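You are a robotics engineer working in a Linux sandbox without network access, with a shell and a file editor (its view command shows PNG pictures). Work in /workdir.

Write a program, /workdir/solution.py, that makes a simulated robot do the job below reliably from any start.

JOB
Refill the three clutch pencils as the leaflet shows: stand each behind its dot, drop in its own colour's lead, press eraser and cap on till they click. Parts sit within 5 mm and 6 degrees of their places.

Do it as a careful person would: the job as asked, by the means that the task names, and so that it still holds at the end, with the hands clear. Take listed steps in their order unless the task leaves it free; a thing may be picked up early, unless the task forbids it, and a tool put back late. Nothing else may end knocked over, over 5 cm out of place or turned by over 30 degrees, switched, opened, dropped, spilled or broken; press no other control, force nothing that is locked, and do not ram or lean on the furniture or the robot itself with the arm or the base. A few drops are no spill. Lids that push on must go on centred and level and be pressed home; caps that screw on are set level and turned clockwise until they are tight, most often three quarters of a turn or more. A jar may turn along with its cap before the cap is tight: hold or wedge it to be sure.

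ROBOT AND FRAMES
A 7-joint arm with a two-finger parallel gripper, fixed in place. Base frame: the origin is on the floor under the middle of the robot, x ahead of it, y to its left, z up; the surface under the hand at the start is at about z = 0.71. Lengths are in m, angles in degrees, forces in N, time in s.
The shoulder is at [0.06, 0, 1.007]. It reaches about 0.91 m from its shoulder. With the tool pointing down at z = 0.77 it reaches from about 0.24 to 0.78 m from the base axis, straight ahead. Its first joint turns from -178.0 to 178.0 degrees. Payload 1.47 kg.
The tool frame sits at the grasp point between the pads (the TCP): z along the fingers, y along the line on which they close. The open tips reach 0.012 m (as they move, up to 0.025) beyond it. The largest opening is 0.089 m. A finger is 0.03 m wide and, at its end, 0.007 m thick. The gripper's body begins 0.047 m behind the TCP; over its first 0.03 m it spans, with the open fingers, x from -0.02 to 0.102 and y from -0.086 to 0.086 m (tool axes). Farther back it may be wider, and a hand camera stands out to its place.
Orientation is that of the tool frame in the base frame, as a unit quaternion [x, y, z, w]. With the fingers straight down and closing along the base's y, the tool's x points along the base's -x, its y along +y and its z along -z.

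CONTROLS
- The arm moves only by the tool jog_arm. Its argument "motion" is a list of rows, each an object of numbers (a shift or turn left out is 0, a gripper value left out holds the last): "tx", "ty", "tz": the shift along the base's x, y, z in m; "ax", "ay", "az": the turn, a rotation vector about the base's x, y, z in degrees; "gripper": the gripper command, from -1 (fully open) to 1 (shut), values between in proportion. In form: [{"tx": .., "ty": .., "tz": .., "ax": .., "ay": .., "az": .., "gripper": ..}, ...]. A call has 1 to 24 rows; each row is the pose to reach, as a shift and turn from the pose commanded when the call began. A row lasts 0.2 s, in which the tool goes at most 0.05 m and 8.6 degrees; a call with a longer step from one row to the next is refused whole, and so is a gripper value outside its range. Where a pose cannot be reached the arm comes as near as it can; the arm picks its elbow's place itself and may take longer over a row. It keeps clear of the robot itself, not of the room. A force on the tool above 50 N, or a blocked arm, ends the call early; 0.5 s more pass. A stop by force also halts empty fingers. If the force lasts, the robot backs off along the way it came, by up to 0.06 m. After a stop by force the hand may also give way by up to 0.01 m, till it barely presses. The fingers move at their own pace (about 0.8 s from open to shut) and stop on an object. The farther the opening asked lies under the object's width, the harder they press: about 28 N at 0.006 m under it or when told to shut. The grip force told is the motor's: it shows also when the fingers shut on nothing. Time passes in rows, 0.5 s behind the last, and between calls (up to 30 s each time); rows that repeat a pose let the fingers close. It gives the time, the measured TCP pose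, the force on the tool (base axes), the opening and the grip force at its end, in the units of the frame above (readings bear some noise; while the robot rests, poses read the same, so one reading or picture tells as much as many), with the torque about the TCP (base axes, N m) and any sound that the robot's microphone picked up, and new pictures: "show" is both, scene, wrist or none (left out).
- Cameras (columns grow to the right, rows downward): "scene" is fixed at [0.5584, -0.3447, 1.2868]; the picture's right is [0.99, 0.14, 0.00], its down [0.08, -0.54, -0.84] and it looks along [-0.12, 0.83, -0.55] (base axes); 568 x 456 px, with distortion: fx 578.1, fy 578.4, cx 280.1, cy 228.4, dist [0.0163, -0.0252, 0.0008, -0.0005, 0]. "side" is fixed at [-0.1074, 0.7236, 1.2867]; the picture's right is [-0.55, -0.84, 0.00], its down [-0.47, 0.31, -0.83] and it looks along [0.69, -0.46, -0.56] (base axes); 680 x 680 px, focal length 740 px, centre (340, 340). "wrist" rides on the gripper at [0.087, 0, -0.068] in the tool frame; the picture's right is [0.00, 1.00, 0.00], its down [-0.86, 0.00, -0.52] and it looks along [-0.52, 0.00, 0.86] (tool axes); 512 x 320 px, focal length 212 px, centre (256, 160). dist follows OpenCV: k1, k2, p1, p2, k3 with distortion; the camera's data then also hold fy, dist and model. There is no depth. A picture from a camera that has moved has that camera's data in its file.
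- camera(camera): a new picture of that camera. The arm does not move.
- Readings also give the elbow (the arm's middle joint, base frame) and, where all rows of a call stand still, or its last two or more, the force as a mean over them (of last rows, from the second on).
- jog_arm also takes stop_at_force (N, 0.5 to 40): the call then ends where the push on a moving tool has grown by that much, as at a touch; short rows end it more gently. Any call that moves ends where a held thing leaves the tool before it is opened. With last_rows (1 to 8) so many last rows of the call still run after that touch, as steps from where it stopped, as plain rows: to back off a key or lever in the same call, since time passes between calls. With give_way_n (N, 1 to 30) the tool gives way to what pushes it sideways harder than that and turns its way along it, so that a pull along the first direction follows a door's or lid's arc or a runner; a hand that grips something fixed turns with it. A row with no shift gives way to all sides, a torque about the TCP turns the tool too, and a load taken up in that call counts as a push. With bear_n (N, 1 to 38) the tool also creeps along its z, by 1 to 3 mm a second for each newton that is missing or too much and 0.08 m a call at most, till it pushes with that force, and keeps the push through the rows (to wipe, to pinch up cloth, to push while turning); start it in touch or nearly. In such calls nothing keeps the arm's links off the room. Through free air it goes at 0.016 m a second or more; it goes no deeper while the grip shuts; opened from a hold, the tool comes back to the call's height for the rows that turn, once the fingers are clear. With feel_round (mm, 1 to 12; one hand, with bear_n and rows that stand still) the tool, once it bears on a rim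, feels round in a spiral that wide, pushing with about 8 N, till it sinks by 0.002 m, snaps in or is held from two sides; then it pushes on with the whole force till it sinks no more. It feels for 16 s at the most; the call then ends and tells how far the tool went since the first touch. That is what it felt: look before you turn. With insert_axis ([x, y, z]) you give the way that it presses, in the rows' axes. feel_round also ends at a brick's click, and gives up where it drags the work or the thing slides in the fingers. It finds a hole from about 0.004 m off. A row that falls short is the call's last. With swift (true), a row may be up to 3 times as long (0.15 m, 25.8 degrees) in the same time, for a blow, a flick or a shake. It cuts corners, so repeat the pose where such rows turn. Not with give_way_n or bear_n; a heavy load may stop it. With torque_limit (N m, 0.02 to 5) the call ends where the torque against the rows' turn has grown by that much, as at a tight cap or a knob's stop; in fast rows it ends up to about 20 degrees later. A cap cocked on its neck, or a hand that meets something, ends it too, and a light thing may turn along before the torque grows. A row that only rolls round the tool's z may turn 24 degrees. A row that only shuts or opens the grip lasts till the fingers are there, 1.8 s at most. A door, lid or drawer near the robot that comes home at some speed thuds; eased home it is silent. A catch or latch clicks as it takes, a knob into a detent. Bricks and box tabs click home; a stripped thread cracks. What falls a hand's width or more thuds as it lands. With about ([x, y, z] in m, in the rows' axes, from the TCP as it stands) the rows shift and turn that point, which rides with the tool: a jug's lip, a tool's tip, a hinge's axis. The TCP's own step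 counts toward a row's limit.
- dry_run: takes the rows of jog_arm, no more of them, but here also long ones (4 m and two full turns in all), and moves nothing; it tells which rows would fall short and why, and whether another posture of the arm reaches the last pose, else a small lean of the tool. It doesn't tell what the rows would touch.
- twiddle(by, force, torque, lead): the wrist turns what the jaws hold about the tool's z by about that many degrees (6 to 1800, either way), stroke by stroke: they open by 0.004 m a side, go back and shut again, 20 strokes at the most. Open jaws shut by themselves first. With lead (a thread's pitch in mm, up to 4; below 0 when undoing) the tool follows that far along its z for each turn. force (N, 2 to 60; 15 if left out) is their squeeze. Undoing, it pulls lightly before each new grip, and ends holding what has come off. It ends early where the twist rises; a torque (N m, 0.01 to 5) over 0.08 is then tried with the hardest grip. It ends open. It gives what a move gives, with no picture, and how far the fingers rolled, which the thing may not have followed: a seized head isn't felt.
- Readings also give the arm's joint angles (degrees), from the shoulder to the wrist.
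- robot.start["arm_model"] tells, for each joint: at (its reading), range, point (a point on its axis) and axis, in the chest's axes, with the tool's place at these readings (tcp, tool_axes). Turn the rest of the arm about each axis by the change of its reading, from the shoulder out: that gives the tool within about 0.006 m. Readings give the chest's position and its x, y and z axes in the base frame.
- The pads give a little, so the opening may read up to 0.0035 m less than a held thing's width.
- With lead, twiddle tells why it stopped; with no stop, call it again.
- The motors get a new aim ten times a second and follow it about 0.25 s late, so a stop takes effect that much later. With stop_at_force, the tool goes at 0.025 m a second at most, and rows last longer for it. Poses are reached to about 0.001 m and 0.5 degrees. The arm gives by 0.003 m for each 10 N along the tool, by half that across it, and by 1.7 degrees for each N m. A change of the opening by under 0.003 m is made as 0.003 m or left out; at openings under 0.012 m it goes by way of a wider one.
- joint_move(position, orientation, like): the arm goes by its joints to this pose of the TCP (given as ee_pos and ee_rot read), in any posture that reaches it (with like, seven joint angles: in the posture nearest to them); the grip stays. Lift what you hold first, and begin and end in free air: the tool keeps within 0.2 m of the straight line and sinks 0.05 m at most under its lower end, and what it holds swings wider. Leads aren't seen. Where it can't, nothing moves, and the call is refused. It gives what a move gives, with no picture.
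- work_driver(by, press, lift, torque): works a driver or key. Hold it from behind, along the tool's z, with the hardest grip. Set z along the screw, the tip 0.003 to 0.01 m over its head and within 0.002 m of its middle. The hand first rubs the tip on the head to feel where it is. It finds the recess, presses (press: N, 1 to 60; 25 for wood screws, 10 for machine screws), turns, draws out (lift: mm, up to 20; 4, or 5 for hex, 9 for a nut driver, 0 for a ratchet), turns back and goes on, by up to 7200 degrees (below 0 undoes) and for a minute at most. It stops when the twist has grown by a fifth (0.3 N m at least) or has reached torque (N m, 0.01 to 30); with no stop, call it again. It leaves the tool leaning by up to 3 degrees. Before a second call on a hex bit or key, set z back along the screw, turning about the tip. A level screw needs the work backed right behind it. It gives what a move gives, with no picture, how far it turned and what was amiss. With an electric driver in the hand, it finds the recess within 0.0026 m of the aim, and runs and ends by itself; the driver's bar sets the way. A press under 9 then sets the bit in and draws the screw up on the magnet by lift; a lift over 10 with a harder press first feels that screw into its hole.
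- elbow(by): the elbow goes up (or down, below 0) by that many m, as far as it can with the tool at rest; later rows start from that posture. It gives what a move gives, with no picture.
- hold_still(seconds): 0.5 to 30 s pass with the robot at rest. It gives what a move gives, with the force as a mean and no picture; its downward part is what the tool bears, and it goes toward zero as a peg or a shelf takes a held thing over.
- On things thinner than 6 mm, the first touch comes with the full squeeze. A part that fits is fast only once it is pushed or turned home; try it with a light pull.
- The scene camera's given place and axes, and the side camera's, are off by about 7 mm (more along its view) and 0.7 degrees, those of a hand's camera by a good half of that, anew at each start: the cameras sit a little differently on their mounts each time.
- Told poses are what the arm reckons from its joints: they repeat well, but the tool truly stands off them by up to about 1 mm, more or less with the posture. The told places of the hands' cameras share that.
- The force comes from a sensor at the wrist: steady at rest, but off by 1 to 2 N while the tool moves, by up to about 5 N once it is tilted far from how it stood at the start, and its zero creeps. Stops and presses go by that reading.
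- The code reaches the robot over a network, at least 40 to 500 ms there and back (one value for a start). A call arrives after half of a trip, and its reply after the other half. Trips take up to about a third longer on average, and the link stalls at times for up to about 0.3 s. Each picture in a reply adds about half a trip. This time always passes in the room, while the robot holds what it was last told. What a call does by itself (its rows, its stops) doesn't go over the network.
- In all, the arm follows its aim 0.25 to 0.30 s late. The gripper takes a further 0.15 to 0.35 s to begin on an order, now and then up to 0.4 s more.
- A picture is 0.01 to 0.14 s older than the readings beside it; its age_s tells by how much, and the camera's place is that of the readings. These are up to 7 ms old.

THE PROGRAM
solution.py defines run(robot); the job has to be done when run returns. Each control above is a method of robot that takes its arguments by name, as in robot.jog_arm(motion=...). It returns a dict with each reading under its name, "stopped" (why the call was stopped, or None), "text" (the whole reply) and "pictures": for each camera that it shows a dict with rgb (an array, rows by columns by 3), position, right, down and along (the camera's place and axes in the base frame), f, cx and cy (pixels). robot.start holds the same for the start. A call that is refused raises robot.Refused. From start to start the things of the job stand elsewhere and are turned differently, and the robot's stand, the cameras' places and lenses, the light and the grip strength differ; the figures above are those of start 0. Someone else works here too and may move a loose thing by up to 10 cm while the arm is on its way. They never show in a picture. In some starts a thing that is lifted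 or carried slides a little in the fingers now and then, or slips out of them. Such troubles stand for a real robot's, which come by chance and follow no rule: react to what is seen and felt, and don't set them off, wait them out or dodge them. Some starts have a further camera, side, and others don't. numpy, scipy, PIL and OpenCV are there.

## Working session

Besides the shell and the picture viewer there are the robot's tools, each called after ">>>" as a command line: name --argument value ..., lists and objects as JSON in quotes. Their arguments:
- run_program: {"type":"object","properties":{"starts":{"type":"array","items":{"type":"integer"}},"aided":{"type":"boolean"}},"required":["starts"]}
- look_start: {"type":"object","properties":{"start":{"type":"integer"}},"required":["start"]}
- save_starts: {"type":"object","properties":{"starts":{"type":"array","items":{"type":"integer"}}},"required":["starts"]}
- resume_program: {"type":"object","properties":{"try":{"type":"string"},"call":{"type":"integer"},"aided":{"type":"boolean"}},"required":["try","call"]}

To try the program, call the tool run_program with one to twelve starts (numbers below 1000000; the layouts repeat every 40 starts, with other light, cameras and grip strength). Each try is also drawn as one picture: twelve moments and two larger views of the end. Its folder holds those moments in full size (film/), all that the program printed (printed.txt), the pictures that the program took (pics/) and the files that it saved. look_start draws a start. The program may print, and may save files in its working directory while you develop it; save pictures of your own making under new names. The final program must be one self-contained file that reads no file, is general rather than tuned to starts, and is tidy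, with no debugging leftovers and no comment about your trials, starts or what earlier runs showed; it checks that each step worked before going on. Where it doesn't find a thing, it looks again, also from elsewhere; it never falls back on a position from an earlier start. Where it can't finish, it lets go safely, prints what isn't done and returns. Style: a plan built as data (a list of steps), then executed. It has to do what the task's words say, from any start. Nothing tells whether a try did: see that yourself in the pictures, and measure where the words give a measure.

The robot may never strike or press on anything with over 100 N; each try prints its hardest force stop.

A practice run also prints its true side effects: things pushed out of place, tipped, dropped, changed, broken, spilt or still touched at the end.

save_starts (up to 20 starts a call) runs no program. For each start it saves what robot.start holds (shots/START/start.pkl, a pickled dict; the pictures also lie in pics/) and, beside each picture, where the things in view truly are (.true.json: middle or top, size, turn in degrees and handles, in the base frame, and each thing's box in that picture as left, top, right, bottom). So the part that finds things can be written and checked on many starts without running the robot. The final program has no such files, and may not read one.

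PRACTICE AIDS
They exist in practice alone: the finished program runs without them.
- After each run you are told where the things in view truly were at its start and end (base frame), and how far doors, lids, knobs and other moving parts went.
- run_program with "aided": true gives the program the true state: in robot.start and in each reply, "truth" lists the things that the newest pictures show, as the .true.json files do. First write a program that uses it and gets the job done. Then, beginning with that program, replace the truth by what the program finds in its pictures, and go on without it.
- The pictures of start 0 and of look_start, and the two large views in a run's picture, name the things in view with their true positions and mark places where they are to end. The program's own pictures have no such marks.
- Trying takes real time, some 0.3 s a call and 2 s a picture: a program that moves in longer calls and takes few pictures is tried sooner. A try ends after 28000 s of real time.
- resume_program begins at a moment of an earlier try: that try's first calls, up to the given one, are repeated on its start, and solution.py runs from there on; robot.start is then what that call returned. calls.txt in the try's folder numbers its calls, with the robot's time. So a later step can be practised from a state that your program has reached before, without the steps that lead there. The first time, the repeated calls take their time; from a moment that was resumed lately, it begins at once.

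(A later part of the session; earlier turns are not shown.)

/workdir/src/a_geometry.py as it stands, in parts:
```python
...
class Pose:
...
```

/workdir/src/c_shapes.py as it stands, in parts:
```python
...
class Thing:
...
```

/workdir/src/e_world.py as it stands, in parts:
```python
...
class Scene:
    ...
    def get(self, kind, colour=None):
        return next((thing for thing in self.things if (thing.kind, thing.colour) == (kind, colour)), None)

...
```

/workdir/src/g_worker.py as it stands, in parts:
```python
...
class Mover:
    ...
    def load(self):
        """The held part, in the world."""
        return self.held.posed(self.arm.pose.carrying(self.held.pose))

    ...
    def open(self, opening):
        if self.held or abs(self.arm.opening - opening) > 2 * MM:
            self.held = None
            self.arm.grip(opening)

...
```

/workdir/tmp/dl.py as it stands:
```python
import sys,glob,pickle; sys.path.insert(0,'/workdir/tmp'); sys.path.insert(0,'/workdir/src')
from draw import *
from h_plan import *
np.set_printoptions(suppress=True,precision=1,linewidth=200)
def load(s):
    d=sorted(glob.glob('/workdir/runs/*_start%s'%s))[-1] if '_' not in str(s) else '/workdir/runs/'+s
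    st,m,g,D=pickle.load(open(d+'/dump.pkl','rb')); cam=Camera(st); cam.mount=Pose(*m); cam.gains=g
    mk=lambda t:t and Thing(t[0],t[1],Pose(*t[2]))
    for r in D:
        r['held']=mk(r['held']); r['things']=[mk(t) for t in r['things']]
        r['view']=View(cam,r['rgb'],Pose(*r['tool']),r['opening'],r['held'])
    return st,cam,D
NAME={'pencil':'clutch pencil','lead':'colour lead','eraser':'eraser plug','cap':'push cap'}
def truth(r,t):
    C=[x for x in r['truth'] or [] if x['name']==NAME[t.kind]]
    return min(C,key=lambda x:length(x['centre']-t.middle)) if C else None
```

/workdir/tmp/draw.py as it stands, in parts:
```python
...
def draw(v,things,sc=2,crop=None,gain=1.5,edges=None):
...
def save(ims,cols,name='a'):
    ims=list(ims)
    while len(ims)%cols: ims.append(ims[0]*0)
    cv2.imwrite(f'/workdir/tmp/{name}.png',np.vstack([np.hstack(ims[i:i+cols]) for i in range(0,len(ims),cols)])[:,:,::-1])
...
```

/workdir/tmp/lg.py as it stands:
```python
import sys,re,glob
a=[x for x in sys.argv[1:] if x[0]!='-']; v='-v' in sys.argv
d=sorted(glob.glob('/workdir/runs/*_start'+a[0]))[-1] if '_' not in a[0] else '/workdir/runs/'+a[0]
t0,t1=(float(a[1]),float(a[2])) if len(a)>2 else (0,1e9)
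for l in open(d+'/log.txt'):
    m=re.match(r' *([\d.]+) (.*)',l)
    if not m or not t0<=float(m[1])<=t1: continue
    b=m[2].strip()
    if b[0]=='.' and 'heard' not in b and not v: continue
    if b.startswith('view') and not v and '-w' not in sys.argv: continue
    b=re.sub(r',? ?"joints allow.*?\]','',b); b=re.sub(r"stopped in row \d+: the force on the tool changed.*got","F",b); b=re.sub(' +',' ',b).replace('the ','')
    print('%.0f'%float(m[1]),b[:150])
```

View /workdir/runs/027_start112/film.png

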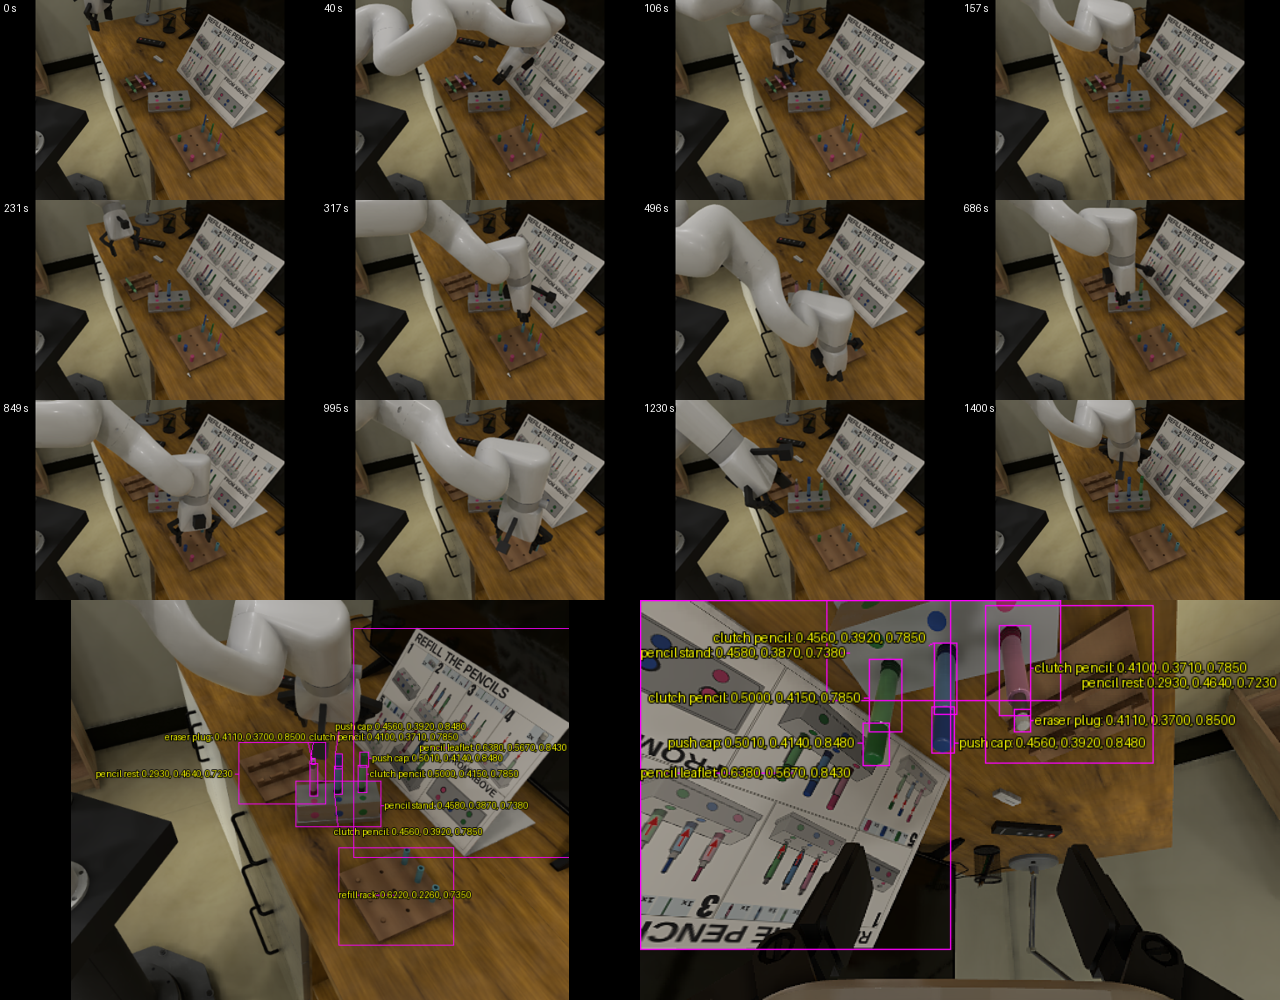

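```bash
cd /workdir && for f in runs/*/log.txt; do if grep -q "held thing left" $f && ! grep -q DEVDROP $f; then echo "== $f"; grep -A12 "held thing left" $f | grep -E "held thing left|heard|loose|TROUBLE" | sed -e 's/the commanded pose is now.*STOP//' -e 's/  */ /g' | cut -c1-170; fi; done 2>/dev/null | tail -80
```

```text
== runs/019_start80/log.txt
 992.4 . 462 {'stopped': 'the held thing left the tool; the commanded pose is now the measured one', 'heard': 'thud, thud'} [0.3 1.2 0.9]
 992.4 TROUBLE the pink cap slipped out of the fingers
== runs/019_start81/log.txt
 884.3 . 423 {'stopped': 'the held thing left the tool; the commanded pose is now the measured one', 'heard': 'thud'} [-1.2 -0.1 0. ]
 884.3 TROUBLE the blue cap slipped out of the fingers
1375.2 . 719 {'stopped': 'stopped in row 5: the held thing left the tool; the commanded pose is now the measured one', "joints allow a turn about the tool's z of": [190.0
1375.2 TROUBLE the blue cap slipped out of the fingers
1684.7 . 857 {'stopped': 'the held thing left the tool; the commanded pose is now the measured one', 'heard': 'thud', 'stops so far': '1, the hardest at 52 N'} [-0.9 1.9 
1684.7 TROUBLE the pink cap slipped out of the fingers
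== runs/020_start82/log.txt
1068.5 ! 486 {'heard': 'thud', 'stopped': 'the held thing left the tool; F [0.5 0.3 0.1] p [515.9 457.4 921.6] op 0.0
1070.2 TROUBLE the blue cap slipped out of the fingers
== runs/020_start85/log.txt
 698.0 ! 356 {'heard': 'thud', 'stopped': 'the held thing left the tool; F [1.1 0. 0.7] p [576.4 366.1 908.3] op 0.0
 699.6 TROUBLE the eraser slipped out of the fingers
== runs/021_start87/log.txt
 765.1 ! 339 {'heard': 'thud', 'stopped': 'the held thing left the tool; F [ 1.4 -2.3 1.2] p [646.3 123.4 909.9] op 0.0
 766.9 TROUBLE the eraser slipped out of the fingers
== runs/022_start91/log.txt
 467.5 ! 229 {'heard': 'thud', 'stopped in row 5': 'the held thing left the tool; F [ 0.2 0.1 -0.2] p [414.5 271.7 864.6] op 0.0
 469.1 TROUBLE the eraser slipped out of the fingers
== runs/022_start92/log.txt
 686.8 ! 289 {'heard': 'thud', 'stopped': 'the held thing left the tool; F [0.4 0.4 0.3] p [602.2 100.7 910.6] op 0.0
 688.6 ! 290 {'heard': 'thud, thud, thud, thud'} F [0.5 0.5 0.5] p [602.2 100.7 910.7] op 0.0
 688.6 TROUBLE the eraser slipped out of the fingers
== runs/026_start103/log.txt
 699.8 ! 282 {'heard': 'thud', 'stopped in row 5': 'the held thing left the tool; F [-0.4 0.6 0. ] p [658. -14.6 913.5] op 0.0
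 701.7 TROUBLE the eraser slipped out of the fingers
== runs/027_start111/log.txt
 556.5 ! 235 {'stopped in row 4': 'the held thing left the tool; F [ 0.3 0.1 -0.1] p [588.2 327.5 779. ] op 0.0
 558.4 TROUBLE the eraser slipped out of the fingers
== runs/027_start112/log.txt
 975.3 ! 416 {'heard': 'thud, thud', 'stopped': 'the held thing left the tool; F [-0.7 0.1 1.2] p [613.3 155.3 918.7] op 0.0
 977.1 ! 417 {'heard': 'thud'} F [-0.6 0. 1.2] p [613.3 155.3 918.8] op 0.0
 977.1 TROUBLE the pink cap slipped out of the fingers
== runs/027_start119/log.txt
 649.8 ! 264 {'stopped in row 17': 'the held thing left the tool; F [ 0. 0.2 -0.3] p [459.4 224.4 800. ] op 0.0
 651.7 TROUBLE the eraser slipped out of the fingers
```

```bash
cd /workdir && python3 tmp/lg.py 113 -w | grep -E "loose eraser|examine eraser|STEP press an|TROUBLE|grasp eraser|park" | head -40; python3 - <<'E'
import json,glob
for s in range(40):
    T={}
    for f in glob.glob(f'/workdir/shots/{s}/pics/*.true.json'):
        d=json.load(open(f))
        d=d if isinstance(d,list) else d.get('things',d)
        for t in d:
            if t['name'] in('eraser plug',): T[tuple(round(x,3) for x in t.get('centre',t.get('middle')))]=t
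    print(s,sorted(T))
E
```

```text
82 loose eraser None 0.74 [653. 205. 714.] z-0 0.67 [701. 340. 714.] z0 0.33 [275. 785. 714.] z0 0.32 [981. 251. 714.] z-0 0.55 [732. 301. 717.] z-1 0.36
484 STEP press an eraser into middle pencil cpu 16
512 examine eraser 0.78 [652.7 205.9 713.4] yaw -169 z -0.02 rw 0.00
512 grasp eraser spare lean 92 31.75 [ 17. 35. 2. 78. -1. 67. -116.]
540 park at [696.4 151.4 734.6]
585 examine eraser 0.77 [690.2 158.4 713.3] yaw -168 z -0.04 rw 0.00
585 grasp eraser fitting lean -66 22.00 [-13. 24. 29. 108. -25. 27. 20.]
641 STEP press an eraser into left pencil cpu 21
672 examine eraser 0.79 [700.4 340.6 713.8] yaw 84 z -0.01 rw 0.00
672 grasp eraser spare lean 116 33.48 [ 29. 39. -3. 80. 15. 39. -28.]
702 park at [685.2 139.3 738.5]
758 examine eraser 0.81 [690.7 132.6 713.9] yaw 128 z -0.02 rw 0.00
758 grasp eraser fitting lean -46 22.00 [ 28. 30. -3. 94. -52. 58. 108.]
819 STEP press an eraser into right pencil cpu 26
849 examine eraser 0.31 [732. 300.7 717.5] yaw 27 z -1.00 rw 0.00
877 loose eraser None 0.58 [733. 301. 718.] z-1 0.34 [982. 251. 714.] z-0 0.30 [1033. 201. 714.] z0 0.33 [310. 754. 714.] z-0 0.33 [275. 768. 718.] z-1
906 examine eraser 0.35 [732.7 300.8 717.7] yaw 63 z -1.00 rw 0.00
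995 loose eraser None 0.62 [732. 301. 718.] z-1 0.32 [982. 260. 713.] z0 0.32 [271. 770. 717.] z-1
1025 examine eraser 0.36 [732.3 301. 717.7] yaw 44 z -1.00 rw 0.00
1100 loose eraser None 0.35 [981. 251. 714.] z-0 0.52 [645. 461. 718.] z-1 0.67 [732. 301. 718.] z-1 0.35 [981. 259. 713.] z-0 0.31 [272. 768. 717.] z-1 0.
1129 examine eraser 0.33 [732. 300.9 717.6] yaw 85 z -1.00 rw 0.00
1157 examine eraser 0.57 [621.3 493.1 713.6] yaw 119 z 0.00 rw 0.00
1157 TROUBLE fingers have no room at eraser
1164 STEP press an eraser into right pencil cpu 42
1188 examine eraser 0.64 [612.3 505.8 714. ] yaw 120 z -0.00 rw 0.00
1188 TROUBLE fingers have no room at eraser
1196 STEP press an eraser into right pencil cpu 47
1219 examine eraser 0.66 [612.5 505.5 714.3] yaw 119 z -0.00 rw 0.00
1219 TROUBLE fingers have no room at eraser
1226 STEP press an eraser into right pencil cpu 53
1251 examine eraser 0.61 [610.1 508.3 714.6] yaw -46 z -0.00 rw 0.00
1251 TROUBLE fingers have no room at eraser
1259 STEP press an eraser into right pencil cpu 59
1284 examine eraser 0.63 [592.2 531.9 714.2] yaw 120 z 0.00 rw 0.00
1284 TROUBLE fingers have no room at eraser
1292 STEP press an eraser into right pencil cpu 65
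1318 examine eraser 0.63 [588.6 536.7 713.7] yaw -46 z 0.00 rw 0.00
1318 TROUBLE fingers have no room at eraser
0 [(0.611, 0.352, 0.714), (0.653, 0.204, 0.723), (0.653, 0.311, 0.714)]
1 [(0.484, 0.223, 0.723), (0.491, 0.28, 0.714), (0.616, 0.177, 0.714)]
2 [(0.489, 0.276, 0.714), (0.644, 0.363, 0.714), (0.736, 0.221, 0.714)]
3 [(0.62, 0.11, 0.723), (0.653, 0.242, 0.714), (0.655, 0.081, 0.723)]
4 [(0.552, 0.156, 0.723), (0.613, 0.214, 0.714), (0.681, 0.161, 0.714)]
5 [(0.607, 0.362, 0.714), (0.626, 0.294, 0.723), (0.707, 0.33, 0.714)]
6 [(0.661, 0.139, 0.714), (0.728, 0.147, 0.714), (0.835, 0.257, 0.714)]
7 [(0.462, 0.199, 0.714), (0.567, 0.082, 0.714), (0.631, 0.265, 0.714)]
8 [(0.556, 0.332, 0.714), (0.578, 0.175, 0.723), (0.642, 0.225, 0.714)]
9 [(0.567, 0.211, 0.714), (0.713, 0.2, 0.714), (0.756, 0.246, 0.714)]
10 [(0.464, 0.115, 0.714), (0.537, 0.052, 0.714), (0.664, 0.225, 0.714)]
11 [(0.469, 0.124, 0.714), (0.51, 0.141, 0.714), (0.559, 0.203, 0.714)]
12 [(0.411, 0.271, 0.714), (0.52, 0.075, 0.714), (0.548, 0.28, 0.714)]
13 [(0.376, 0.295, 0.714), (0.507, 0.152, 0.714), (0.535, 0.135, 0.714)]
14 [(0.484, 0.248, 0.714), (0.518, 0.398, 0.714), (0.52, 0.329, 0.723)]
15 [(0.62, 0.385, 0.714), (0.738, 0.295, 0.714), (0.768, 0.15, 0.714)]
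16 [(0.602, 0.127, 0.714), (0.721, 0.246, 0.714), (0.725, 0.124, 0.723)]
17 [(0.501, 0.316, 0.714), (0.514, 0.15, 0.714), (0.551, 0.226, 0.723)]
18 [(0.693, 0.127, 0.723), (0.75, 0.211, 0.714), (0.794, 0.09, 0.714)]
19 [(0.51, 0.156, 0.714), (0.568, 0.124, 0.714), (0.647, 0.243, 0.714)]
20 [(0.622, 0.412, 0.714), (0.64, 0.181, 0.714), (0.74, 0.299, 0.714)]
21 [(0.58, 0.116, 0.714), (0.658, 0.191, 0.723), (0.753, 0.211, 0.714)]
22 [(0.569, 0.123, 0.714), (0.595, 0.226, 0.714), (0.633, 0.194, 0.714)]
23 [(0.56, 0.216, 0.714), (0.619, 0.089, 0.723), (0.713, 0.185, 0.714)]
24 [(0.533, 0.019, 0.714), (0.552, 0.273, 0.714), (0.583, 0.123, 0.723)]
25 [(0.452, 0.188, 0.714), (0.491, 0.317, 0.723), (0.607, 0.235, 0.714)]
26 [(0.514, 0.447, 0.714), (0.654, 0.185, 0.714), (0.682, 0.338, 0.714)]
27 [(0.594, 0.175, 0.714), (0.632, 0.217, 0.714), (0.761, 0.113, 0.723)]
28 [(0.308, 0.279, 0.714), (0.495, 0.13, 0.714), (0.546, 0.196, 0.723)]
29 [(0.578, 0.159, 0.714), (0.634, 0.099, 0.714), (0.75, 0.217, 0.714)]
30 [(0.486, 0.408, 0.714), (0.497, 0.291, 0.714), (0.548, 0.339, 0.714)]
31 [(0.547, 0.243, 0.714), (0.59, 0.329, 0.723), (0.633, 0.189, 0.714)]
32 [(0.625, 0.108, 0.714), (0.633, 0.359, 0.714), (0.654, 0.195, 0.723)]
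33 [(0.653, 0.207, 0.714), (0.7, 0.341, 0.714), (0.732, 0.302, 0.718)]
34 [(0.661, 0.258, 0.723), (0.693, 0.227, 0.723), (0.73, 0.146, 0.714)]
35 [(0.63, 0.054, 0.714), (0.647, 0.127, 0.714), (0.651, 0.162, 0.714)]
36 [(0.613, 0.351, 0.714), (0.635, 0.122, 0.714), (0.687, 0.305, 0.714)]
37 [(0.431, 0.124, 0.714), (0.624, 0.024, 0.714), (0.672, 0.086, 0.714)]
38 [(0.582, 0.132, 0.714), (0.62, 0.092, 0.714), (0.702, 0.19, 0.723)]
39 [(0.374, 0.297, 0.714), (0.406, 0.265, 0.714), (0.63, 0.288, 0.714)]
```

```bash
cd /workdir && cat tmp/draw.py; cat src/e_vision.py; python3 tmp/lg.py 113 819 1160 -w | grep -E "view|examine"
```

```text
import sys; sys.path.insert(0,'/workdir/src'); sys.path.insert(0,'/workdir/tmp')
from recs import *
def draw(v,things,sc=2,crop=None,gain=1.5,edges=None):
    im=cv2.resize((v.rgb*gain).clip(0,255).astype(np.uint8),None,fx=sc,fy=sc,interpolation=cv2.INTER_CUBIC)
    P=lambda uv:np.rint(((uv+.5)*sc-.5)*16).astype(np.int32)
    for t in things:
        for pc in t.pieces:
            X=t.pose.to_world(pc.corners)
            if v.pose.to_local(X)[:,2].min()<.02: continue
            uv=v.project(X)
            if len(X)<=8:
                for i in range(len(X)):
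                    for j in range(i):
                        if ((np.abs(pc.corners[[i,j]]@pc.planes[:,:3].T+pc.planes[:,3])<1e-6).all(0)).sum()>=2: cv2.line(im,tuple(map(int,P(uv[i]))),tuple(map(int,P(uv[j]))),(255,255,0),1,cv2.LINE_AA,4)
            else: cv2.polylines(im,[P(cv2.convexHull(uv.astype(np.float32))[:,0])],True,(0,255,255) if pc is not t.pieces[0] else (255,40,40),1,cv2.LINE_AA,4)
    for e,t in edges or []:
        uv=v.project(t.pose.to_world(e.points)); uv=uv-e.normals*e.misses(t.pose,v.pose)[:,None]
        for p,w in zip(uv,e.weights): cv2.circle(im,tuple(map(int,P(p))),16,(int(255*(1-w)),int(255*w),0),-1,cv2.LINE_AA,4)
    if crop is not None:
        c,r=crop; c=np.rint((v.project(c)+.5)*sc).astype(int).clip(0,[im.shape[1],im.shape[0]]); im=cv2.copyMakeBorder(im,r,r,r,r,0)[c[1]:c[1]+2*r,c[0]:c[0]+2*r].copy()
    return im
def save(ims,cols,name='a'):
    ims=list(ims)
    while len(ims)%cols: ims.append(ims[0]*0)
    cv2.imwrite(f'/workdir/tmp/{name}.png',np.vstack([np.hstack(ims[i:i+cols]) for i in range(0,len(ims),cols)])[:,:,::-1])
def mkviews(cam,L): return [(tag,View(cam,r['pictures']['wrist']['rgb'],tool_pose(r),r['opening'])) for tag,r in L]
from e_views import *


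# --------------------------------------------------------------------------- fitting shapes to pictures

@dataclass
class Slack:
    """How far a pose may be off: shifts in mm and turns in degrees, along and about some axes."""
    shifts: tuple
    turns: tuple
    axes: np.ndarray = field(default_factory=lambda: np.eye(3))

    def apply(self, pose, pivot, amounts):
        spin = turn_by(self.axes @ (amounts[3:6] * self.turns))
        return Pose(pivot + spin @ (pose.pos - pivot) + self.axes @ (amounts[:3] * self.shifts) * MM, spin @ pose.rot)


@dataclass
class Edges:
    """Points on a thing's outline in a view, and where the picture has the edge along the normal of each."""
    view: View
    points: np.ndarray
    normals: np.ndarray
    places: np.ndarray
    weights: np.ndarray

    def misses(self, pose, camera_pose):
        pixels = self.view.camera.pixels(camera_pose.to_local(pose.to_world(self.points)))
        return np.sum(pixels * self.normals, 1) - self.places


def outline(view, thing, piece, depth):
    """The points of a piece's outline that show in the view, and their outward normals in the picture."""
    eye = thing.pose.seeing(view.pose)
    corners = eye.to_local(piece.corners)
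    pixels = view.camera.pixels(corners)
    first = cv2.convexHull(pixels.astype(np.float32), returnPoints=False)[:, 0]
    second = np.roll(first, -1)
    sides = pixels[second] - pixels[first]
    ends = np.r_[0, np.cumsum(np.linalg.norm(sides, axis=1))]
    if corners[:, 2].min() < 0.02 or ends[-1] < 6:
        return np.empty((0, 3)), np.empty((0, 2))
    side, share = np.divmod(np.interp(np.arange(0.3, ends[-1], max(1.5, ends[-1] / 160)), ends, np.arange(len(ends))), 1)
    side = side.astype(int)
    points = piece.corners[first[side]] * (1 - share[:, None]) + piece.corners[second[side]] * share[:, None]
    normals = unit(sides[side, ::-1] * [1, -1])
    shown = view.sees(thing.pose.to_world(points), depth)
    rays = points - eye.pos
    beside = rays + np.c_[normals, np.zeros(len(side))] @ eye.rot.T * corners[:, 2].mean() * 1.5 / view.camera.focal
    for other in thing.pieces:
        if other is not piece:
            shown &= other.entry(eye.pos, rays) > 0.995
            if other.colour == piece.colour:
                shown &= np.isinf(other.entry(eye.pos, beside))
    return points[shown], normals[shown]


def edge_offsets(view, colour, pixels, normals, reach):
    """How far outward of the pixels the colour ends, and how clearly."""
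    steps = np.arange(-reach - 2, reach + 2.1, 0.5)
    image = view.tones if colour in ("any", "bore") else view.shade(colour)
    shade = sample(image, pixels[:, None] + steps[:, None] * normals[:, None])
    drop = np.lib.stride_tricks.sliding_window_view(shade, 9, 1) @ np.array([1, 1, 1, 1, 0, -1, -1, -1, -1]) / 4
    if image is view.tones:
        drop = np.abs(drop).max(-1) if colour == "any" else -drop.min(-1)
    best = np.argmax(drop * (1 - 0.5 * (steps[4:-4] / reach) ** 2), 1)
    offsets, clearness = steps[4:-4][best], drop[np.arange(len(best)), best]
    steps = np.arange(-3, 3.1, 0.5)
    rgb = sample(view.rgb, pixels[:, None] + (offsets[:, None] + steps)[..., None] * normals[:, None])
    ends = np.stack([rgb[:, 1:3].mean(1), rgb[:, -3:-1].mean(1)], 1)
    tie = 0.03 * np.sum(ends.mean(1) ** 2, 1)[:, None, None] + 1
    mix = np.linalg.solve(ends @ ends.transpose(0, 2, 1) + tie + 0.1 * np.eye(2), ends @ rgb.transpose(0, 2, 1) + tie)
    inside = np.clip(mix[:, 0] / np.maximum(mix.sum(1), 0.2), 0, 1)[:, 3:-3]
    return offsets + 0.5 * np.sum(inside - 0.5, 1), ramp(clearness, 0.08, 0.4)


def find_edges(view, thing, others, reach):
    depth, found = view.depth(others), [(np.empty((0, 3)), np.empty((0, 2)), np.empty(0), np.empty(0))]
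    for piece in thing.pieces:
        points, normals = outline(view, thing, piece, depth) if piece.colour else found[0][:2]
        if len(points):
            pixels = view.project(thing.pose.to_world(points))
            offsets, weights = edge_offsets(view, piece.colour, pixels, normals, reach)
            found.append((points, normals, np.sum(pixels * normals, 1) + offsets, weights))
    return Edges(view, *map(np.concatenate, zip(*found)))


def solve(misses, weights, amounts, tolerance):
    """Robust least squares; the amounts are in units of how large they are expected to be."""
    for share in (4, 2, 1, 1):
        miss = misses(amounts)
        slopes = np.array([misses(amounts + step) - miss for step in 1e-4 * np.eye(len(amounts))]) / 1e-4
        weighted = slopes * weights / (1 + (miss / (share * tolerance)) ** 2)
        amounts = amounts - np.linalg.solve(weighted @ slopes.T + np.eye(len(amounts)), weighted @ miss + amounts)
    return amounts


def fit(thing, views, others, slack, reaches=(8, 5, 3, 2), pivot=None, trust=(1.0, 1.0)):
    """The thing moved till its outline lies on the pictures' edges, and the share of it that does.

    `trust` weighs the edges that face left or right, and those that face up or down, in the pictures.
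    """
    if not views:
        return thing, 0.0
    start, pivot, amounts = thing.pose, thing.middle if pivot is None else pivot, np.zeros(7)
    eyes = [view.pose for view in views]
    for reach in reaches:
        edges = [find_edges(view, thing, others, reach) for view in views]
        weights = np.concatenate([e.weights for e in edges])

        def misses(amounts):
            pose = slack.apply(start, pivot, amounts)
            return np.concatenate([e.misses(pose, eye) for e, eye in zip(edges, eyes)]) + 0.1 * amounts[6]

        amounts = solve(misses, weights * (np.vstack([e.normals for e in edges]) ** 2 @ trust), amounts, 0.3 * reach)
        thing = thing.posed(slack.apply(start, pivot, amounts))
    return thing, float(np.sum(weights * np.exp(-misses(amounts) ** 2)) / (len(weights) + 3))


def likeness(thing, views, others):
    """How well a part's outline covers its colour in the views: what both cover as a share of what either does."""
    colour, both, either = "white" if thing.kind == "eraser" else thing.colour, 0.0, 10.0
    for view in views:
        depth = view.render(view.patches([piece for piece in thing.pieces if piece.colour == colour], thing.pose))
        body, shown = np.isfinite(depth), depth < view.depth(others) + MM
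        size = 2 * round(9 * MM * view.camera.focal / length(view.pose.pos - thing.middle)) + 1
        around = (cv2.dilate(shown.astype(np.uint8), np.ones((size, size))) > 0) & ~body
        around &= np.isinf(view.depth([other for other in others if other.kind not in ("rack", "rest")]))
        if shown.any() and around.any():
            ground = min(np.median(view.shade(colour)[around]) + 0.05, 0.4)
            inside, outside = (ramp(view.shade(colour)[pixels], ground, 0.8).sum() for pixels in (shown, around))
            both, either = both + inside, either + shown.sum() + outside
    return float(both / either)


# --------------------------------------------------------------------------- searching pictures

def probes(kind, colour):
    """Groups of points in a thing's frame: their weight, and the colour that they show (or don't, below 0)."""
    def grid(xs, ys, zs):
        return np.array(list(product(xs, ys, zs)), float) * MM

    def rim(x, y, z):
        return np.vstack([grid((-x, x), np.linspace(-y, y, 5)[1:-1], [z]), grid(np.linspace(-x, x, 5)[1:-1], (-y, y), [z])])

    if kind == "stand":
        return [(0.4, "paint", grid((-50, 0, 50), [DOT_ROW], [56])), (0.2, "dark", grid((-50, 0, 50), [HOLE_ROW], [56])),
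                (0.4, "white", grid((-75, -25, 25, 75), (-22, 22), [56])), (-0.4, "white", rim(105, 52, 56))]
    if kind == "rack":
        return [(0.5, "teal", grid((-45, 0, 45), [50], (24, 40))), (0.5, "brown", rim(68, 68, 11)),
                (-0.5, "brown", rim(86, 86, 11))]
    if kind == "leaflet":
        def board(xs, ups):
            return np.array([(x, up * LEAFLET_SLOPE - 96, up) for x in xs for up in ups]) * MM
        return [(1, "white", np.vstack([board(range(-200, 201, 50), [8]), board((-200, 200), (40, 80))])),
                (-0.5, "white", grid(range(-200, 201, 50), [-108], [0])), (-0.5, "white", board((-222, 222), (8, 40, 80)))]
    size, aside = LENGTH[kind] / MM, RADIUS[kind] / MM + 5
    first, last = {"pencil": (16, 106), "lead": (4, 91), "eraser": (2, 14), "cap": (4, 24)}[kind]
    along = np.linspace(first, last, 3 + (last - first) // 15)
    inside, outside = ("white", "other") if kind == "eraser" else (colour, colour)
    return [(1, inside, grid([0], [0], along)), (-0.6, outside, grid((-aside, aside), [0], along)),
            (-0.4, outside, grid([0], [0], (-4, size + 4)))]


class Search:
    """Lays the views over each other on level planes, and slides things' probes across them."""

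    def __init__(self, views, others, middle, reach, cell=2 * MM, blind=("leaflet",)):
        """The pixels that show things of the kinds `blind` are left out, whatever is in front of them."""
        self.views, self.depths, self.planes = views, [view.depth(others) for view in views], {}
        for view, depth in zip(views, self.depths):
            covered = np.isfinite(view.depth([thing for thing in others if thing.kind in blind]))
            depth[cv2.dilate(covered.astype(np.uint8), np.ones((5, 5))) > 0] = 0
        self.cell, self.corner, self.count = cell, np.array(middle[:2]) - reach, round(2 * reach / cell)

    def plane(self, colour, height):
        if (colour, height) not in self.planes:
            total = np.zeros((self.count, self.count, 2), np.float32)
            for view, depth in zip(self.views, self.depths):
                eye, camera = view.pose, view.camera
                away = (height - eye.pos[2]) / np.minimum(camera.rays @ eye.rot[2], -1e-6)
                seen = ((away > 0) & (away < 1.5) & (away < depth + 2 * MM)).astype(np.float32)
                lens = np.array([[camera.focal, 0, camera.centre[0]], [0, camera.focal, camera.centre[1]], [0, 0, 1]])
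                warp = lens @ np.column_stack([eye.rot[0] * self.cell, eye.rot[1] * self.cell,
                                               eye.to_local(np.r_[self.corner, height])])
                total += cv2.warpPerspective(np.dstack([seen * view.shade(colour), seen]), warp, total.shape[:2],
                                             flags=cv2.INTER_LINEAR | cv2.WARP_INVERSE_MAP)
            self.planes[colour, height] = total[..., 0] / (total[..., 1] + 0.3)
        return self.planes[colour, height]

    def find(self, kind, colour, poses, count=1):
        """The best places for the thing; it takes one of the poses, shifted level."""
        best, which = np.full((self.count, self.count), -1, np.float32), np.zeros((self.count, self.count), int)
        for index, pose in enumerate(poses):
            score = np.zeros_like(best)
            for weight, shade, points in probes(kind, colour):
                for x, y, z in pose.to_world(points):
                    i, j = round(y / self.cell), round(x / self.cell)
                    if max(abs(i), abs(j)) < self.count:
                        part = self.plane(shade, round(z / 0.003) * 0.003)[max(i, 0):self.count + min(i, 0),
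                                                                           max(j, 0):self.count + min(j, 0)]
                        score[max(-i, 0):, max(-j, 0):][:part.shape[0], :part.shape[1]] += weight / len(points) * part
            which[score > best] = index
            best = np.maximum(best, score)
        found, best = [], np.pad(best[8:-8, 8:-8], 8, constant_values=-1)
        for _ in range(count):
            i, j = np.unravel_index(np.argmax(best), best.shape)
            shift = np.r_[self.corner + np.array([j, i]) * self.cell, 0]
            found.append((float(best[i, j]), Thing(kind, colour, poses[which[i, j]].shifted(shift))))
            cv2.circle(best, (int(j), int(i)), round(0.012 / self.cell), -1, -1)
        return found


def calibrate(camera, views, stand):
    """Sets the camera's mount and colour cast by views of the stand; gives the stand and the typical miss in pixels."""
    edges = []
    for view in views:
        score, near = Search([view], [], stand.pose.pos, 0.13).find("stand", None, [Pose(UP * stand.pose.pos, stand.pose.rot)])[0]
        near, share = fit(near, [view], [], Slack((5, 5, 5), (1, 1, 3)))
        if share > 0.5 and length(near.pose.pos - stand.pose.pos) < 0.03:
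            edges.append(find_edges(view, near, [], 2))
    on_mount, on_table = Slack((6, 6, 6), (0.6, 0.6, 0.6)), Slack((10, 10, 3), (0.02, 0.02, 2))

    def poses(amounts):
        return (on_mount.apply(camera.told_mount, camera.told_mount.pos, amounts[:6]),
                on_table.apply(stand.pose, stand.pose.pos, amounts[6:]))

    def misses(amounts):
        mount, pose = poses(amounts)
        return np.concatenate([e.misses(pose, e.view.tool.carrying(mount)) for e in edges]) + 0.1 * amounts[12]

    if len(edges) < 4:
        return stand, math.inf
    weights, amounts = np.concatenate([e.weights for e in edges]), np.zeros(13)
    for tolerance in (3, 0.6):
        amounts = solve(misses, weights, amounts, tolerance)
    camera.mount, pose = poses(amounts)
    bare = pose.to_world(np.array(list(product((-70, -25, 25, 70), (-15, 20), [56]))) * MM)
    grey = np.median([sample(e.view.rgb, e.view.project(bare)) for e in edges], (0, 1))
    camera.gains = camera.gains * grey.mean() / grey
    return stand.posed(pose), float(np.median(np.abs(misses(amounts))))
834 view 55 shoot_from call 333
849 view 56 shoot_from call 338
849 examine eraser 0.31 [732. 300.7 717.5] yaw 27 z -1.00 rw 0.00
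859 view 57 shoot_from call 343
867 view 58 shoot_from call 348
877 view 59 shoot_from call 352
891 view 60 shoot_from call 357
906 view 61 shoot_from call 362
906 examine eraser 0.35 [732.7 300.8 717.7] yaw 63 z -1.00 rw 0.00
915 view 62 shoot_from call 366
919 view 63 shoot_from call 368
923 view 64 shoot_from call 370
928 view 65 shoot_from call 372
933 view 66 shoot_from call 375
940 view 67 shoot_from call 378
947 view 68 shoot_from call 381
955 view 69 shoot_from call 383
959 view 70 shoot_from call 385
965 view 71 shoot_from call 387
973 view 72 shoot_from call 389
977 view 73 shoot_from call 391
984 view 74 shoot_from call 393
991 view 75 shoot_from call 395
995 view 76 shoot_from call 397
1010 view 77 shoot_from call 400
1025 view 78 shoot_from call 405
1025 examine eraser 0.36 [732.3 301. 717.7] yaw 44 z -1.00 rw 0.00
1036 view 79 shoot_from call 409
1039 view 80 shoot_from call 411
1045 view 81 shoot_from call 414
1049 view 82 shoot_from call 416
1054 view 83 shoot_from call 418
1058 view 84 shoot_from call 420
1063 view 85 shoot_from call 423
1067 view 86 shoot_from call 425
1071 view 87 shoot_from call 427
1075 view 88 shoot_from call 429
1080 view 89 shoot_from call 431
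1083 view 90 shoot_from call 433
1087 view 91 shoot_from call 435
1092 view 92 shoot_from call 437
1096 view 93 shoot_from call 439
1100 view 94 shoot_from call 441
1113 view 95 shoot_from call 444
1129 view 96 shoot_from call 449
1129 examine eraser 0.33 [732. 300.9 717.6] yaw 85 z -1.00 rw 0.00
1144 view 97 shoot_from call 454
1157 view 98 shoot_from call 459
1157 examine eraser 0.57 [621.3 493.1 713.6] yaw 119 z 0.00 rw 0.00
```

```bash
cd /workdir && cat src/e_views.py src/c_shapes.py
```

```text
from d_arm import *


# --------------------------------------------------------------------------- pictures

# Each paint's hue and its spread in degrees, and the saturations at which it begins to count and counts fully.
HUES = {"pink": (340, 20, 0.12, 0.30), "blue": (218, 20, 0.10, 0.28), "green": (118, 42, 0.14, 0.32),
        "teal": (180, 24, 0.10, 0.25), "wood": (30, 16, 0.25, 0.45)}


def ramp(value, low, high):
    return np.clip((value - low) / (high - low), 0.0, 1.0)


def sample(image, pixels):
    """The image's values between its pixels."""
    flat = np.asarray(pixels, np.float32).reshape(-1, 2)
    values = cv2.remap(image, flat[:, None, 0], flat[:, None, 1], cv2.INTER_LINEAR, borderMode=cv2.BORDER_REPLICATE)
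    return values.reshape(pixels.shape[:-1] + image.shape[2:])


class Camera:
    """The hand's camera: its lens, its pose in the tool frame and its colour cast."""

    def __init__(self, start):
        picture = start["pictures"]["wrist"]
        told = Pose(np.array(picture["position"]), np.column_stack([picture[k] for k in ("right", "down", "along")]))
        self.mount = self.told_mount = tool_pose(start).seeing(told)
        self.focal, self.centre = picture["f"], np.array([picture["cx"], picture["cy"]]) - 0.5
        self.size = picture["rgb"].shape[1::-1]
        pixels = np.stack(np.meshgrid(*map(np.arange, self.size)), -1)
        self.rays = np.dstack([(pixels - self.centre) / self.focal, np.ones(pixels.shape[:2])])
        self.gains = np.array([0.96, 0.985, 1.06])

    def pixels(self, local):
        return local[..., :2] / np.maximum(local[..., 2:], 1e-3) * self.focal + self.centre


class View:
    """A picture, with the pose and the opening that the hand had, and the part that it held (in the tool frame)."""

    def __init__(self, camera, raw, tool, opening, held=None):
        self.camera, self.raw, self.tool, self.opening = camera, raw, tool, opening
        self.load = [held.posed(tool.carrying(held.pose))] if held else []
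        self.rgb = (raw * camera.gains).astype(np.float32)
        self.maps, self.layers = {}, {}

    def from_tool(self):
        """The same picture, for fitting things in the tool frame."""
        return View(self.camera, self.raw, Pose(np.zeros(3), np.eye(3)), self.opening)

    @property
    def pose(self):
        return self.tool.carrying(self.camera.mount)

    def project(self, points):
        return self.camera.pixels(self.pose.to_local(points))

    @cached_property
    def hsv(self):
        hue, saturation, value = cv2.split(cv2.cvtColor(cv2.GaussianBlur(self.rgb, (0, 0), 0.6), cv2.COLOR_RGB2HSV))
        return hue, saturation * value / (value + 6), value

    @cached_property
    def tones(self):
        """For edges of metal, and of things in shadow, which may be lighter or darker than what is behind them."""
        return 0.6 * np.log(cv2.GaussianBlur(self.rgb, (0, 0), 0.6) + 15)

    def shade(self, name):
        """How much each pixel looks like the named colour, from 0 to 1."""
        if name not in self.maps:
            hue, saturation, value = self.hsv
            if name in HUES:
                middle, spread, low, high = HUES[name]
                shade = ramp(np.abs(wrap(hue - middle)), 1.4 * spread, 0.7 * spread) * ramp(saturation, low, high)
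            elif name == "paint":
                shade = np.max([self.shade(colour) for colour in COLOURS], 0)
            elif name == "other":
                shade = 1 - self.shade("wood")
            elif name == "brown":
                table = hue[(self.shade("wood") > 0.9) & (saturation > 0.58)]
                shade = self.shade("wood") * ramp((np.median(table) if table.size else 35) - hue, 2, 10)
            elif name == "dark":
                shade = ramp(value / cv2.blur(value, (41, 41)), 0.85, 0.45) * ramp(saturation, 0.55, 0.35)
            else:
                shade = ramp(self.rgb[..., 2] / np.maximum(value, 0.5 * cv2.blur(value, (41, 41)) + 5), 0.5, 1.0)
                shade = shade * ramp(saturation, 0.5, 0.3)
            self.maps[name] = shade.astype(np.float32)
        return self.maps[name]

    def patches(self, pieces, pose, margin=0.0):
        """Windows of the picture round the pieces, and the depths at which their pixels meet them."""
        eye = pose.seeing(self.pose)
        for piece in pieces:
            corners = eye.to_local(piece.corners)
            pixels = self.camera.pixels(corners)
            pad = 2 + 2 * margin * self.camera.focal / max(corners[:, 2].min(), 0.02)
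            low, high = (np.clip(p, 0, self.camera.size).astype(int) for p in (pixels.min(0) - pad, pixels.max(0) + pad))
            window = np.s_[low[1]:high[1], low[0]:high[0]]
            if corners[:, 2].max() > 0 and np.all(high > low):
                yield window, piece.entry(eye.pos, self.camera.rays[window] @ eye.rot.T, margin).astype(np.float32)

    def render(self, patches):
        depth = np.full(self.raw.shape[:2], np.inf, np.float32)
        for window, patch in patches:
            np.minimum(depth[window], patch, out=depth[window])
        return depth

    def depth(self, things):
        """The depth at which each pixel meets the hand, its load or one of the things."""
        shapes = [("hand", hand_pieces(round(self.opening, 3))[:8], self.tool, 0.0)]
        shapes += [(thing, thing.pieces, thing.pose, 0.0 if thing.kind in FIXTURES else 1.5 * MM)
                   for thing in things + self.load]
        for key, pieces, pose, margin in shapes:
            known = self.layers.get(key)
            if known is None or known[0] is not pose or known[1] is not self.camera.mount:
                self.layers[key] = pose, self.camera.mount, list(self.patches(pieces, pose, margin))
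        return self.render(patch for key, *_ in shapes for patch in self.layers[key][2])

    def sees(self, points, depth):
        """Which points lie in the picture with nothing in front of them."""
        local = self.pose.to_local(points)
        pixels = np.rint(self.camera.pixels(local)).astype(int)
        inside = np.all((pixels >= 3) & (pixels < np.array(self.camera.size) - 3), -1) & (local[..., 2] > 0.03)
        pixels[~inside] = 0
        return inside & (local[..., 2] < depth[pixels[..., 1], pixels[..., 0]] + 2 * MM)
from b_kinematics import *


# --------------------------------------------------------------------------- shapes (sizes in mm)

COLOURS = ("pink", "blue", "green")
FIXTURES = ("stand", "rack", "rest", "leaflet", "backdrop")
LENGTH = {"pencil": 126 * MM, "lead": 95 * MM, "eraser": 16 * MM, "cap": 28 * MM}
RADIUS = {"pencil": 7 * MM, "lead": 2.8 * MM, "eraser": 4 * MM, "cap": 7 * MM}
FINGER_EDGE = 15.4 * MM
WIDE_OPEN = 0.0887
LEAFLET_SLOPE = 0.5
HOLE_ROW, DOT_ROW = 6, -19


class Convex:
    """A convex piece of a thing, in the thing's own frame, and the colour that it shows."""

    def __init__(self, corners, colour=None):
        self.corners, self.colour = np.array(corners, float) * MM, colour
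        planes = ConvexHull(self.corners).equations
        self.planes = planes[np.unique(planes.round(5), axis=0, return_index=True)[1]]

    def distance(self, points):
        return np.max(points @ self.planes[:, :3].T + self.planes[:, 3], -1)

    def entry(self, eye, rays, margin=0.0):
        """How far along the rays from the eye the piece, grown by the margin, begins; inf where they miss it."""
        at_eye = self.planes[:, :3] @ eye + self.planes[:, 3] - margin
        slope = rays @ self.planes[:, :3].T
        crossing = -at_eye / np.where(np.abs(slope) < 1e-12, 1e-12, slope)
        enter = np.max(np.where(slope < 0, crossing, 0.0), -1)
        return np.where(enter < np.min(np.where(slope >= 0, crossing, np.inf), -1), enter, np.inf)


def box(x, y, z, colour=None):
    return Convex([(a, b, c) for a in x for b in y for c in z], colour)


def round_piece(z, diameter, colour=None, at=(0.0, 0.0)):
    """A cylinder or cone along z."""
    ring = np.array([heading(a)[:2] for a in range(0, 360, 15)]) / 2
    return Convex([(*(at + p * d), h) for h, d in zip(z, np.broadcast_to(diameter, len(z))) for p in ring], colour)


@cache
def part_pieces(kind, colour):
    """The parts stand on their origin as they do in the finished pencil."""
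    if kind == "pencil":
        return [round_piece((0, 8), (4, 7), "any"), round_piece((8, 22), (7, 14), colour),
                round_piece((22, 57), 15, colour), round_piece((57, 112), 14, colour),
                round_piece((112, 126), 9, "any"), round_piece((126, 126.05), 6.3, "bore")]
    if kind == "lead":
        return [round_piece((0, 95), 5.6, colour)]
    if kind == "eraser":
        return [round_piece(z, width, colour or "white") for z, width in (((0, 6), 5), ((6, 9), 7), ((9, 16), 8))]
    return [round_piece((0, 26, 27.4, 28), (14, 14, 12.8, 10), colour)]


@cache
def fixture_pieces(kind):
    """The fixtures stand on their origin; y points away from their front."""
    if kind == "stand":
        holes = [round_piece((56, 56.05), 16.3, "dark", (x, HOLE_ROW)) for x in (-50, 0, 50)]
        dots = [round_piece((56, 56.05), 13.5, "paint", (x, DOT_ROW)) for x in (-50, 0, 50)]
        return [box((-85, 85), (-32, 32), (0, 56)), box((-88, 88), (-35, 35), (0, 6))] + holes + dots
    if kind == "rack":
        tubes = [round_piece((11, 50), 11, "teal", (x, 50)) for x in (-45, 0, 45)]
        pegs = [round_piece((11, 21), 8.4, None, (x, -50)) for x in (-45, 0, 45)]
        return [box((-75, 75), (-75, 75), (0, 11), "brown")] + tubes + pegs
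    if kind == "rest":
        return [box((-80, 80), (-75, 75), (0, 6))] + [box((x - 5, x + 5), (-73, 73), (6, 27)) for x in (-29, 29)]
    if kind == "backdrop":
        return [box((-900, 900), (40, 200), (0, 700))]
    return [Convex([(x, y, z) for x in (-210, 210) for y, z in ((-96, 0), (96, 0), (265 * LEAFLET_SLOPE - 96, 265))], "white")]


def fingertip(opening):
    """How far the fingertips reach beyond the TCP."""
    return (math.sqrt(55.0 ** 2 - (opening / MM / 2 - 8.9) ** 2) - 30.04) * MM


def hand_boxes(opening):
    """Boxes (x, y, z ranges) round the fingers, the gripper's body, the camera and the wrist."""
    gap, tip = opening / MM / 2, fingertip(opening) / MM
    finger = [((-15.4, 15.4), (gap, gap + 7), (tip - 20, tip)), ((-15.4, 15.4), (gap, gap + 13), (tip - 40, tip - 20)),
              ((-19, 19), (gap, gap + 34), (tip - 72, tip - 40)), ((-19, 19), (0, max(gap + 34, 64)), (-115, tip - 72))]
    mirrored = [(x, (-y[1], -y[0]), z) for x, y, z in finger]
    return finger + mirrored + [
        ((-21, 21), (-30, 30), (-75, -47)), ((-55, 38), (-38, 38), (-115, -72)), ((-45, 45), (-52, 52), (-160, -115)),
        ((70, 107), (-18, 18), (-99, -58)), ((35, 90), (-8, 8), (-135, -90)), ((-48, 48), (-48, 48), (-290, -160))]


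@cache
def hand_pieces(opening):
    return [box(*ranges) for ranges in hand_boxes(opening)]


@cache
def hand_cloud(opening):
    """Points all over the hand, closest together at the fingertips."""
    clouds = []
    for ranges in hand_boxes(opening):
        step = np.interp(ranges[2][1], (-170, -60, 10, 20), (16, 7, 3, 2))
        ticks = [np.linspace(lo, hi, math.ceil((hi - lo) / step) + 1) for lo, hi in ranges]
        grid = np.stack(np.meshgrid(*ticks), -1).reshape(-1, 3)
        clouds.append(grid[np.any(grid[:, :, None] == np.array(ranges), (1, 2))])
    return np.vstack(clouds) * MM


@dataclass(eq=False)
class Thing:
    kind: str
    colour: str
    pose: Pose

    def __str__(self):
        return f"the {self.kind}" if self.kind in FIXTURES + ("eraser",) else f"the {self.colour} {self.kind}"

    @property
    def pieces(self):
        return fixture_pieces(self.kind) if self.kind in FIXTURES else part_pieces(self.kind, self.colour)

    @cached_property
    def corners(self):
        return np.vstack([piece.corners for piece in self.pieces])

    @cached_property
    def bounds(self):
        return np.array([self.corners.min(0), self.corners.max(0)])

    @property
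    def axis(self):
        return self.pose.rot[:, 2]

    @property
    def middle(self):
        return self.at(LENGTH.get(self.kind, 0.0) / 2)

    @property
    def top(self):
        return self.at(LENGTH[self.kind])

    @property
    def lying(self):
        return abs(self.axis[2]) < 0.6

    def at(self, height):
        return self.pose.pos + height * self.axis

    def posed(self, pose):
        return Thing(self.kind, self.colour, pose)

    def reversed(self):
        return self.posed(Pose(self.top, self.pose.rot * [-1, 1, -1]))

    def distance(self, points, within=0.03):
        """How near the points come to the thing, as far as that is less than `within`."""
        local = self.pose.to_local(points)
        for axis, (low, high) in enumerate(self.bounds.T):
            local = local[(local[:, axis] > low - within) & (local[:, axis] < high + within)]
        return min(piece.distance(local).min(initial=within) for piece in self.pieces) if len(local) else within

    def hides(self, eye, points, margin=0.0):
        eye, points = self.pose.to_local(eye), self.pose.to_local(points)
        return np.any([piece.entry(eye, points - eye, margin) < 1 for piece in self.pieces], 0)
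```

```bash
cd /workdir && cat > tmp/t113.py <<'E'
from dl import *
st,cam,D=load(113)
t=Thing('eraser',None,Pose(np.array([.732,.301,.7255]),np.diag([-1.,1,-1])))
ims=[]
for i in (55,56,60,61):
    v=D[i]['view']
    ims.append(draw(v,[],sc=6,crop=(t.middle,150)))
for i in (55,56,60,61):
    v=D[i]['view']
    ims.append(draw(v,[t],sc=6,crop=(t.middle,150)))
for i in (97,98):
    v=D[i]['view']
    ims.append(draw(v,D[i]['things'],sc=2,crop=(np.array([.6213,.4931,.7136]),150),gain=1))
    ims.append(draw(v,[],sc=2,crop=(np.array([.6213,.4931,.7136]),150),gain=1))
save(ims,4)
for t2 in D[55]['things']: print(t2,t2.middle*1000)
E
cd tmp && python3 t113.py
```

```text
the stand [481.3 452.  709.5]
the leaflet [660.  599.4 709.8]
the rack [622.5 296.1 711. ]
the rest [352.5 561.4 709.5]
the pink cap [618.7 228.9 736.1]
the blue cap [586.8 261.  736. ]
the green cap [555.2 292.8 736.1]
the eraser [732.  300.7 717.5]
the blue pencil [485.8 447.5 784.2]
the pink pencil [520.6 483.6 783.8]
the green pencil [450.4 412.6 783.8]
the eraser [486.  447.2 849.2]
the eraser [520.6 483.6 848.8]
```

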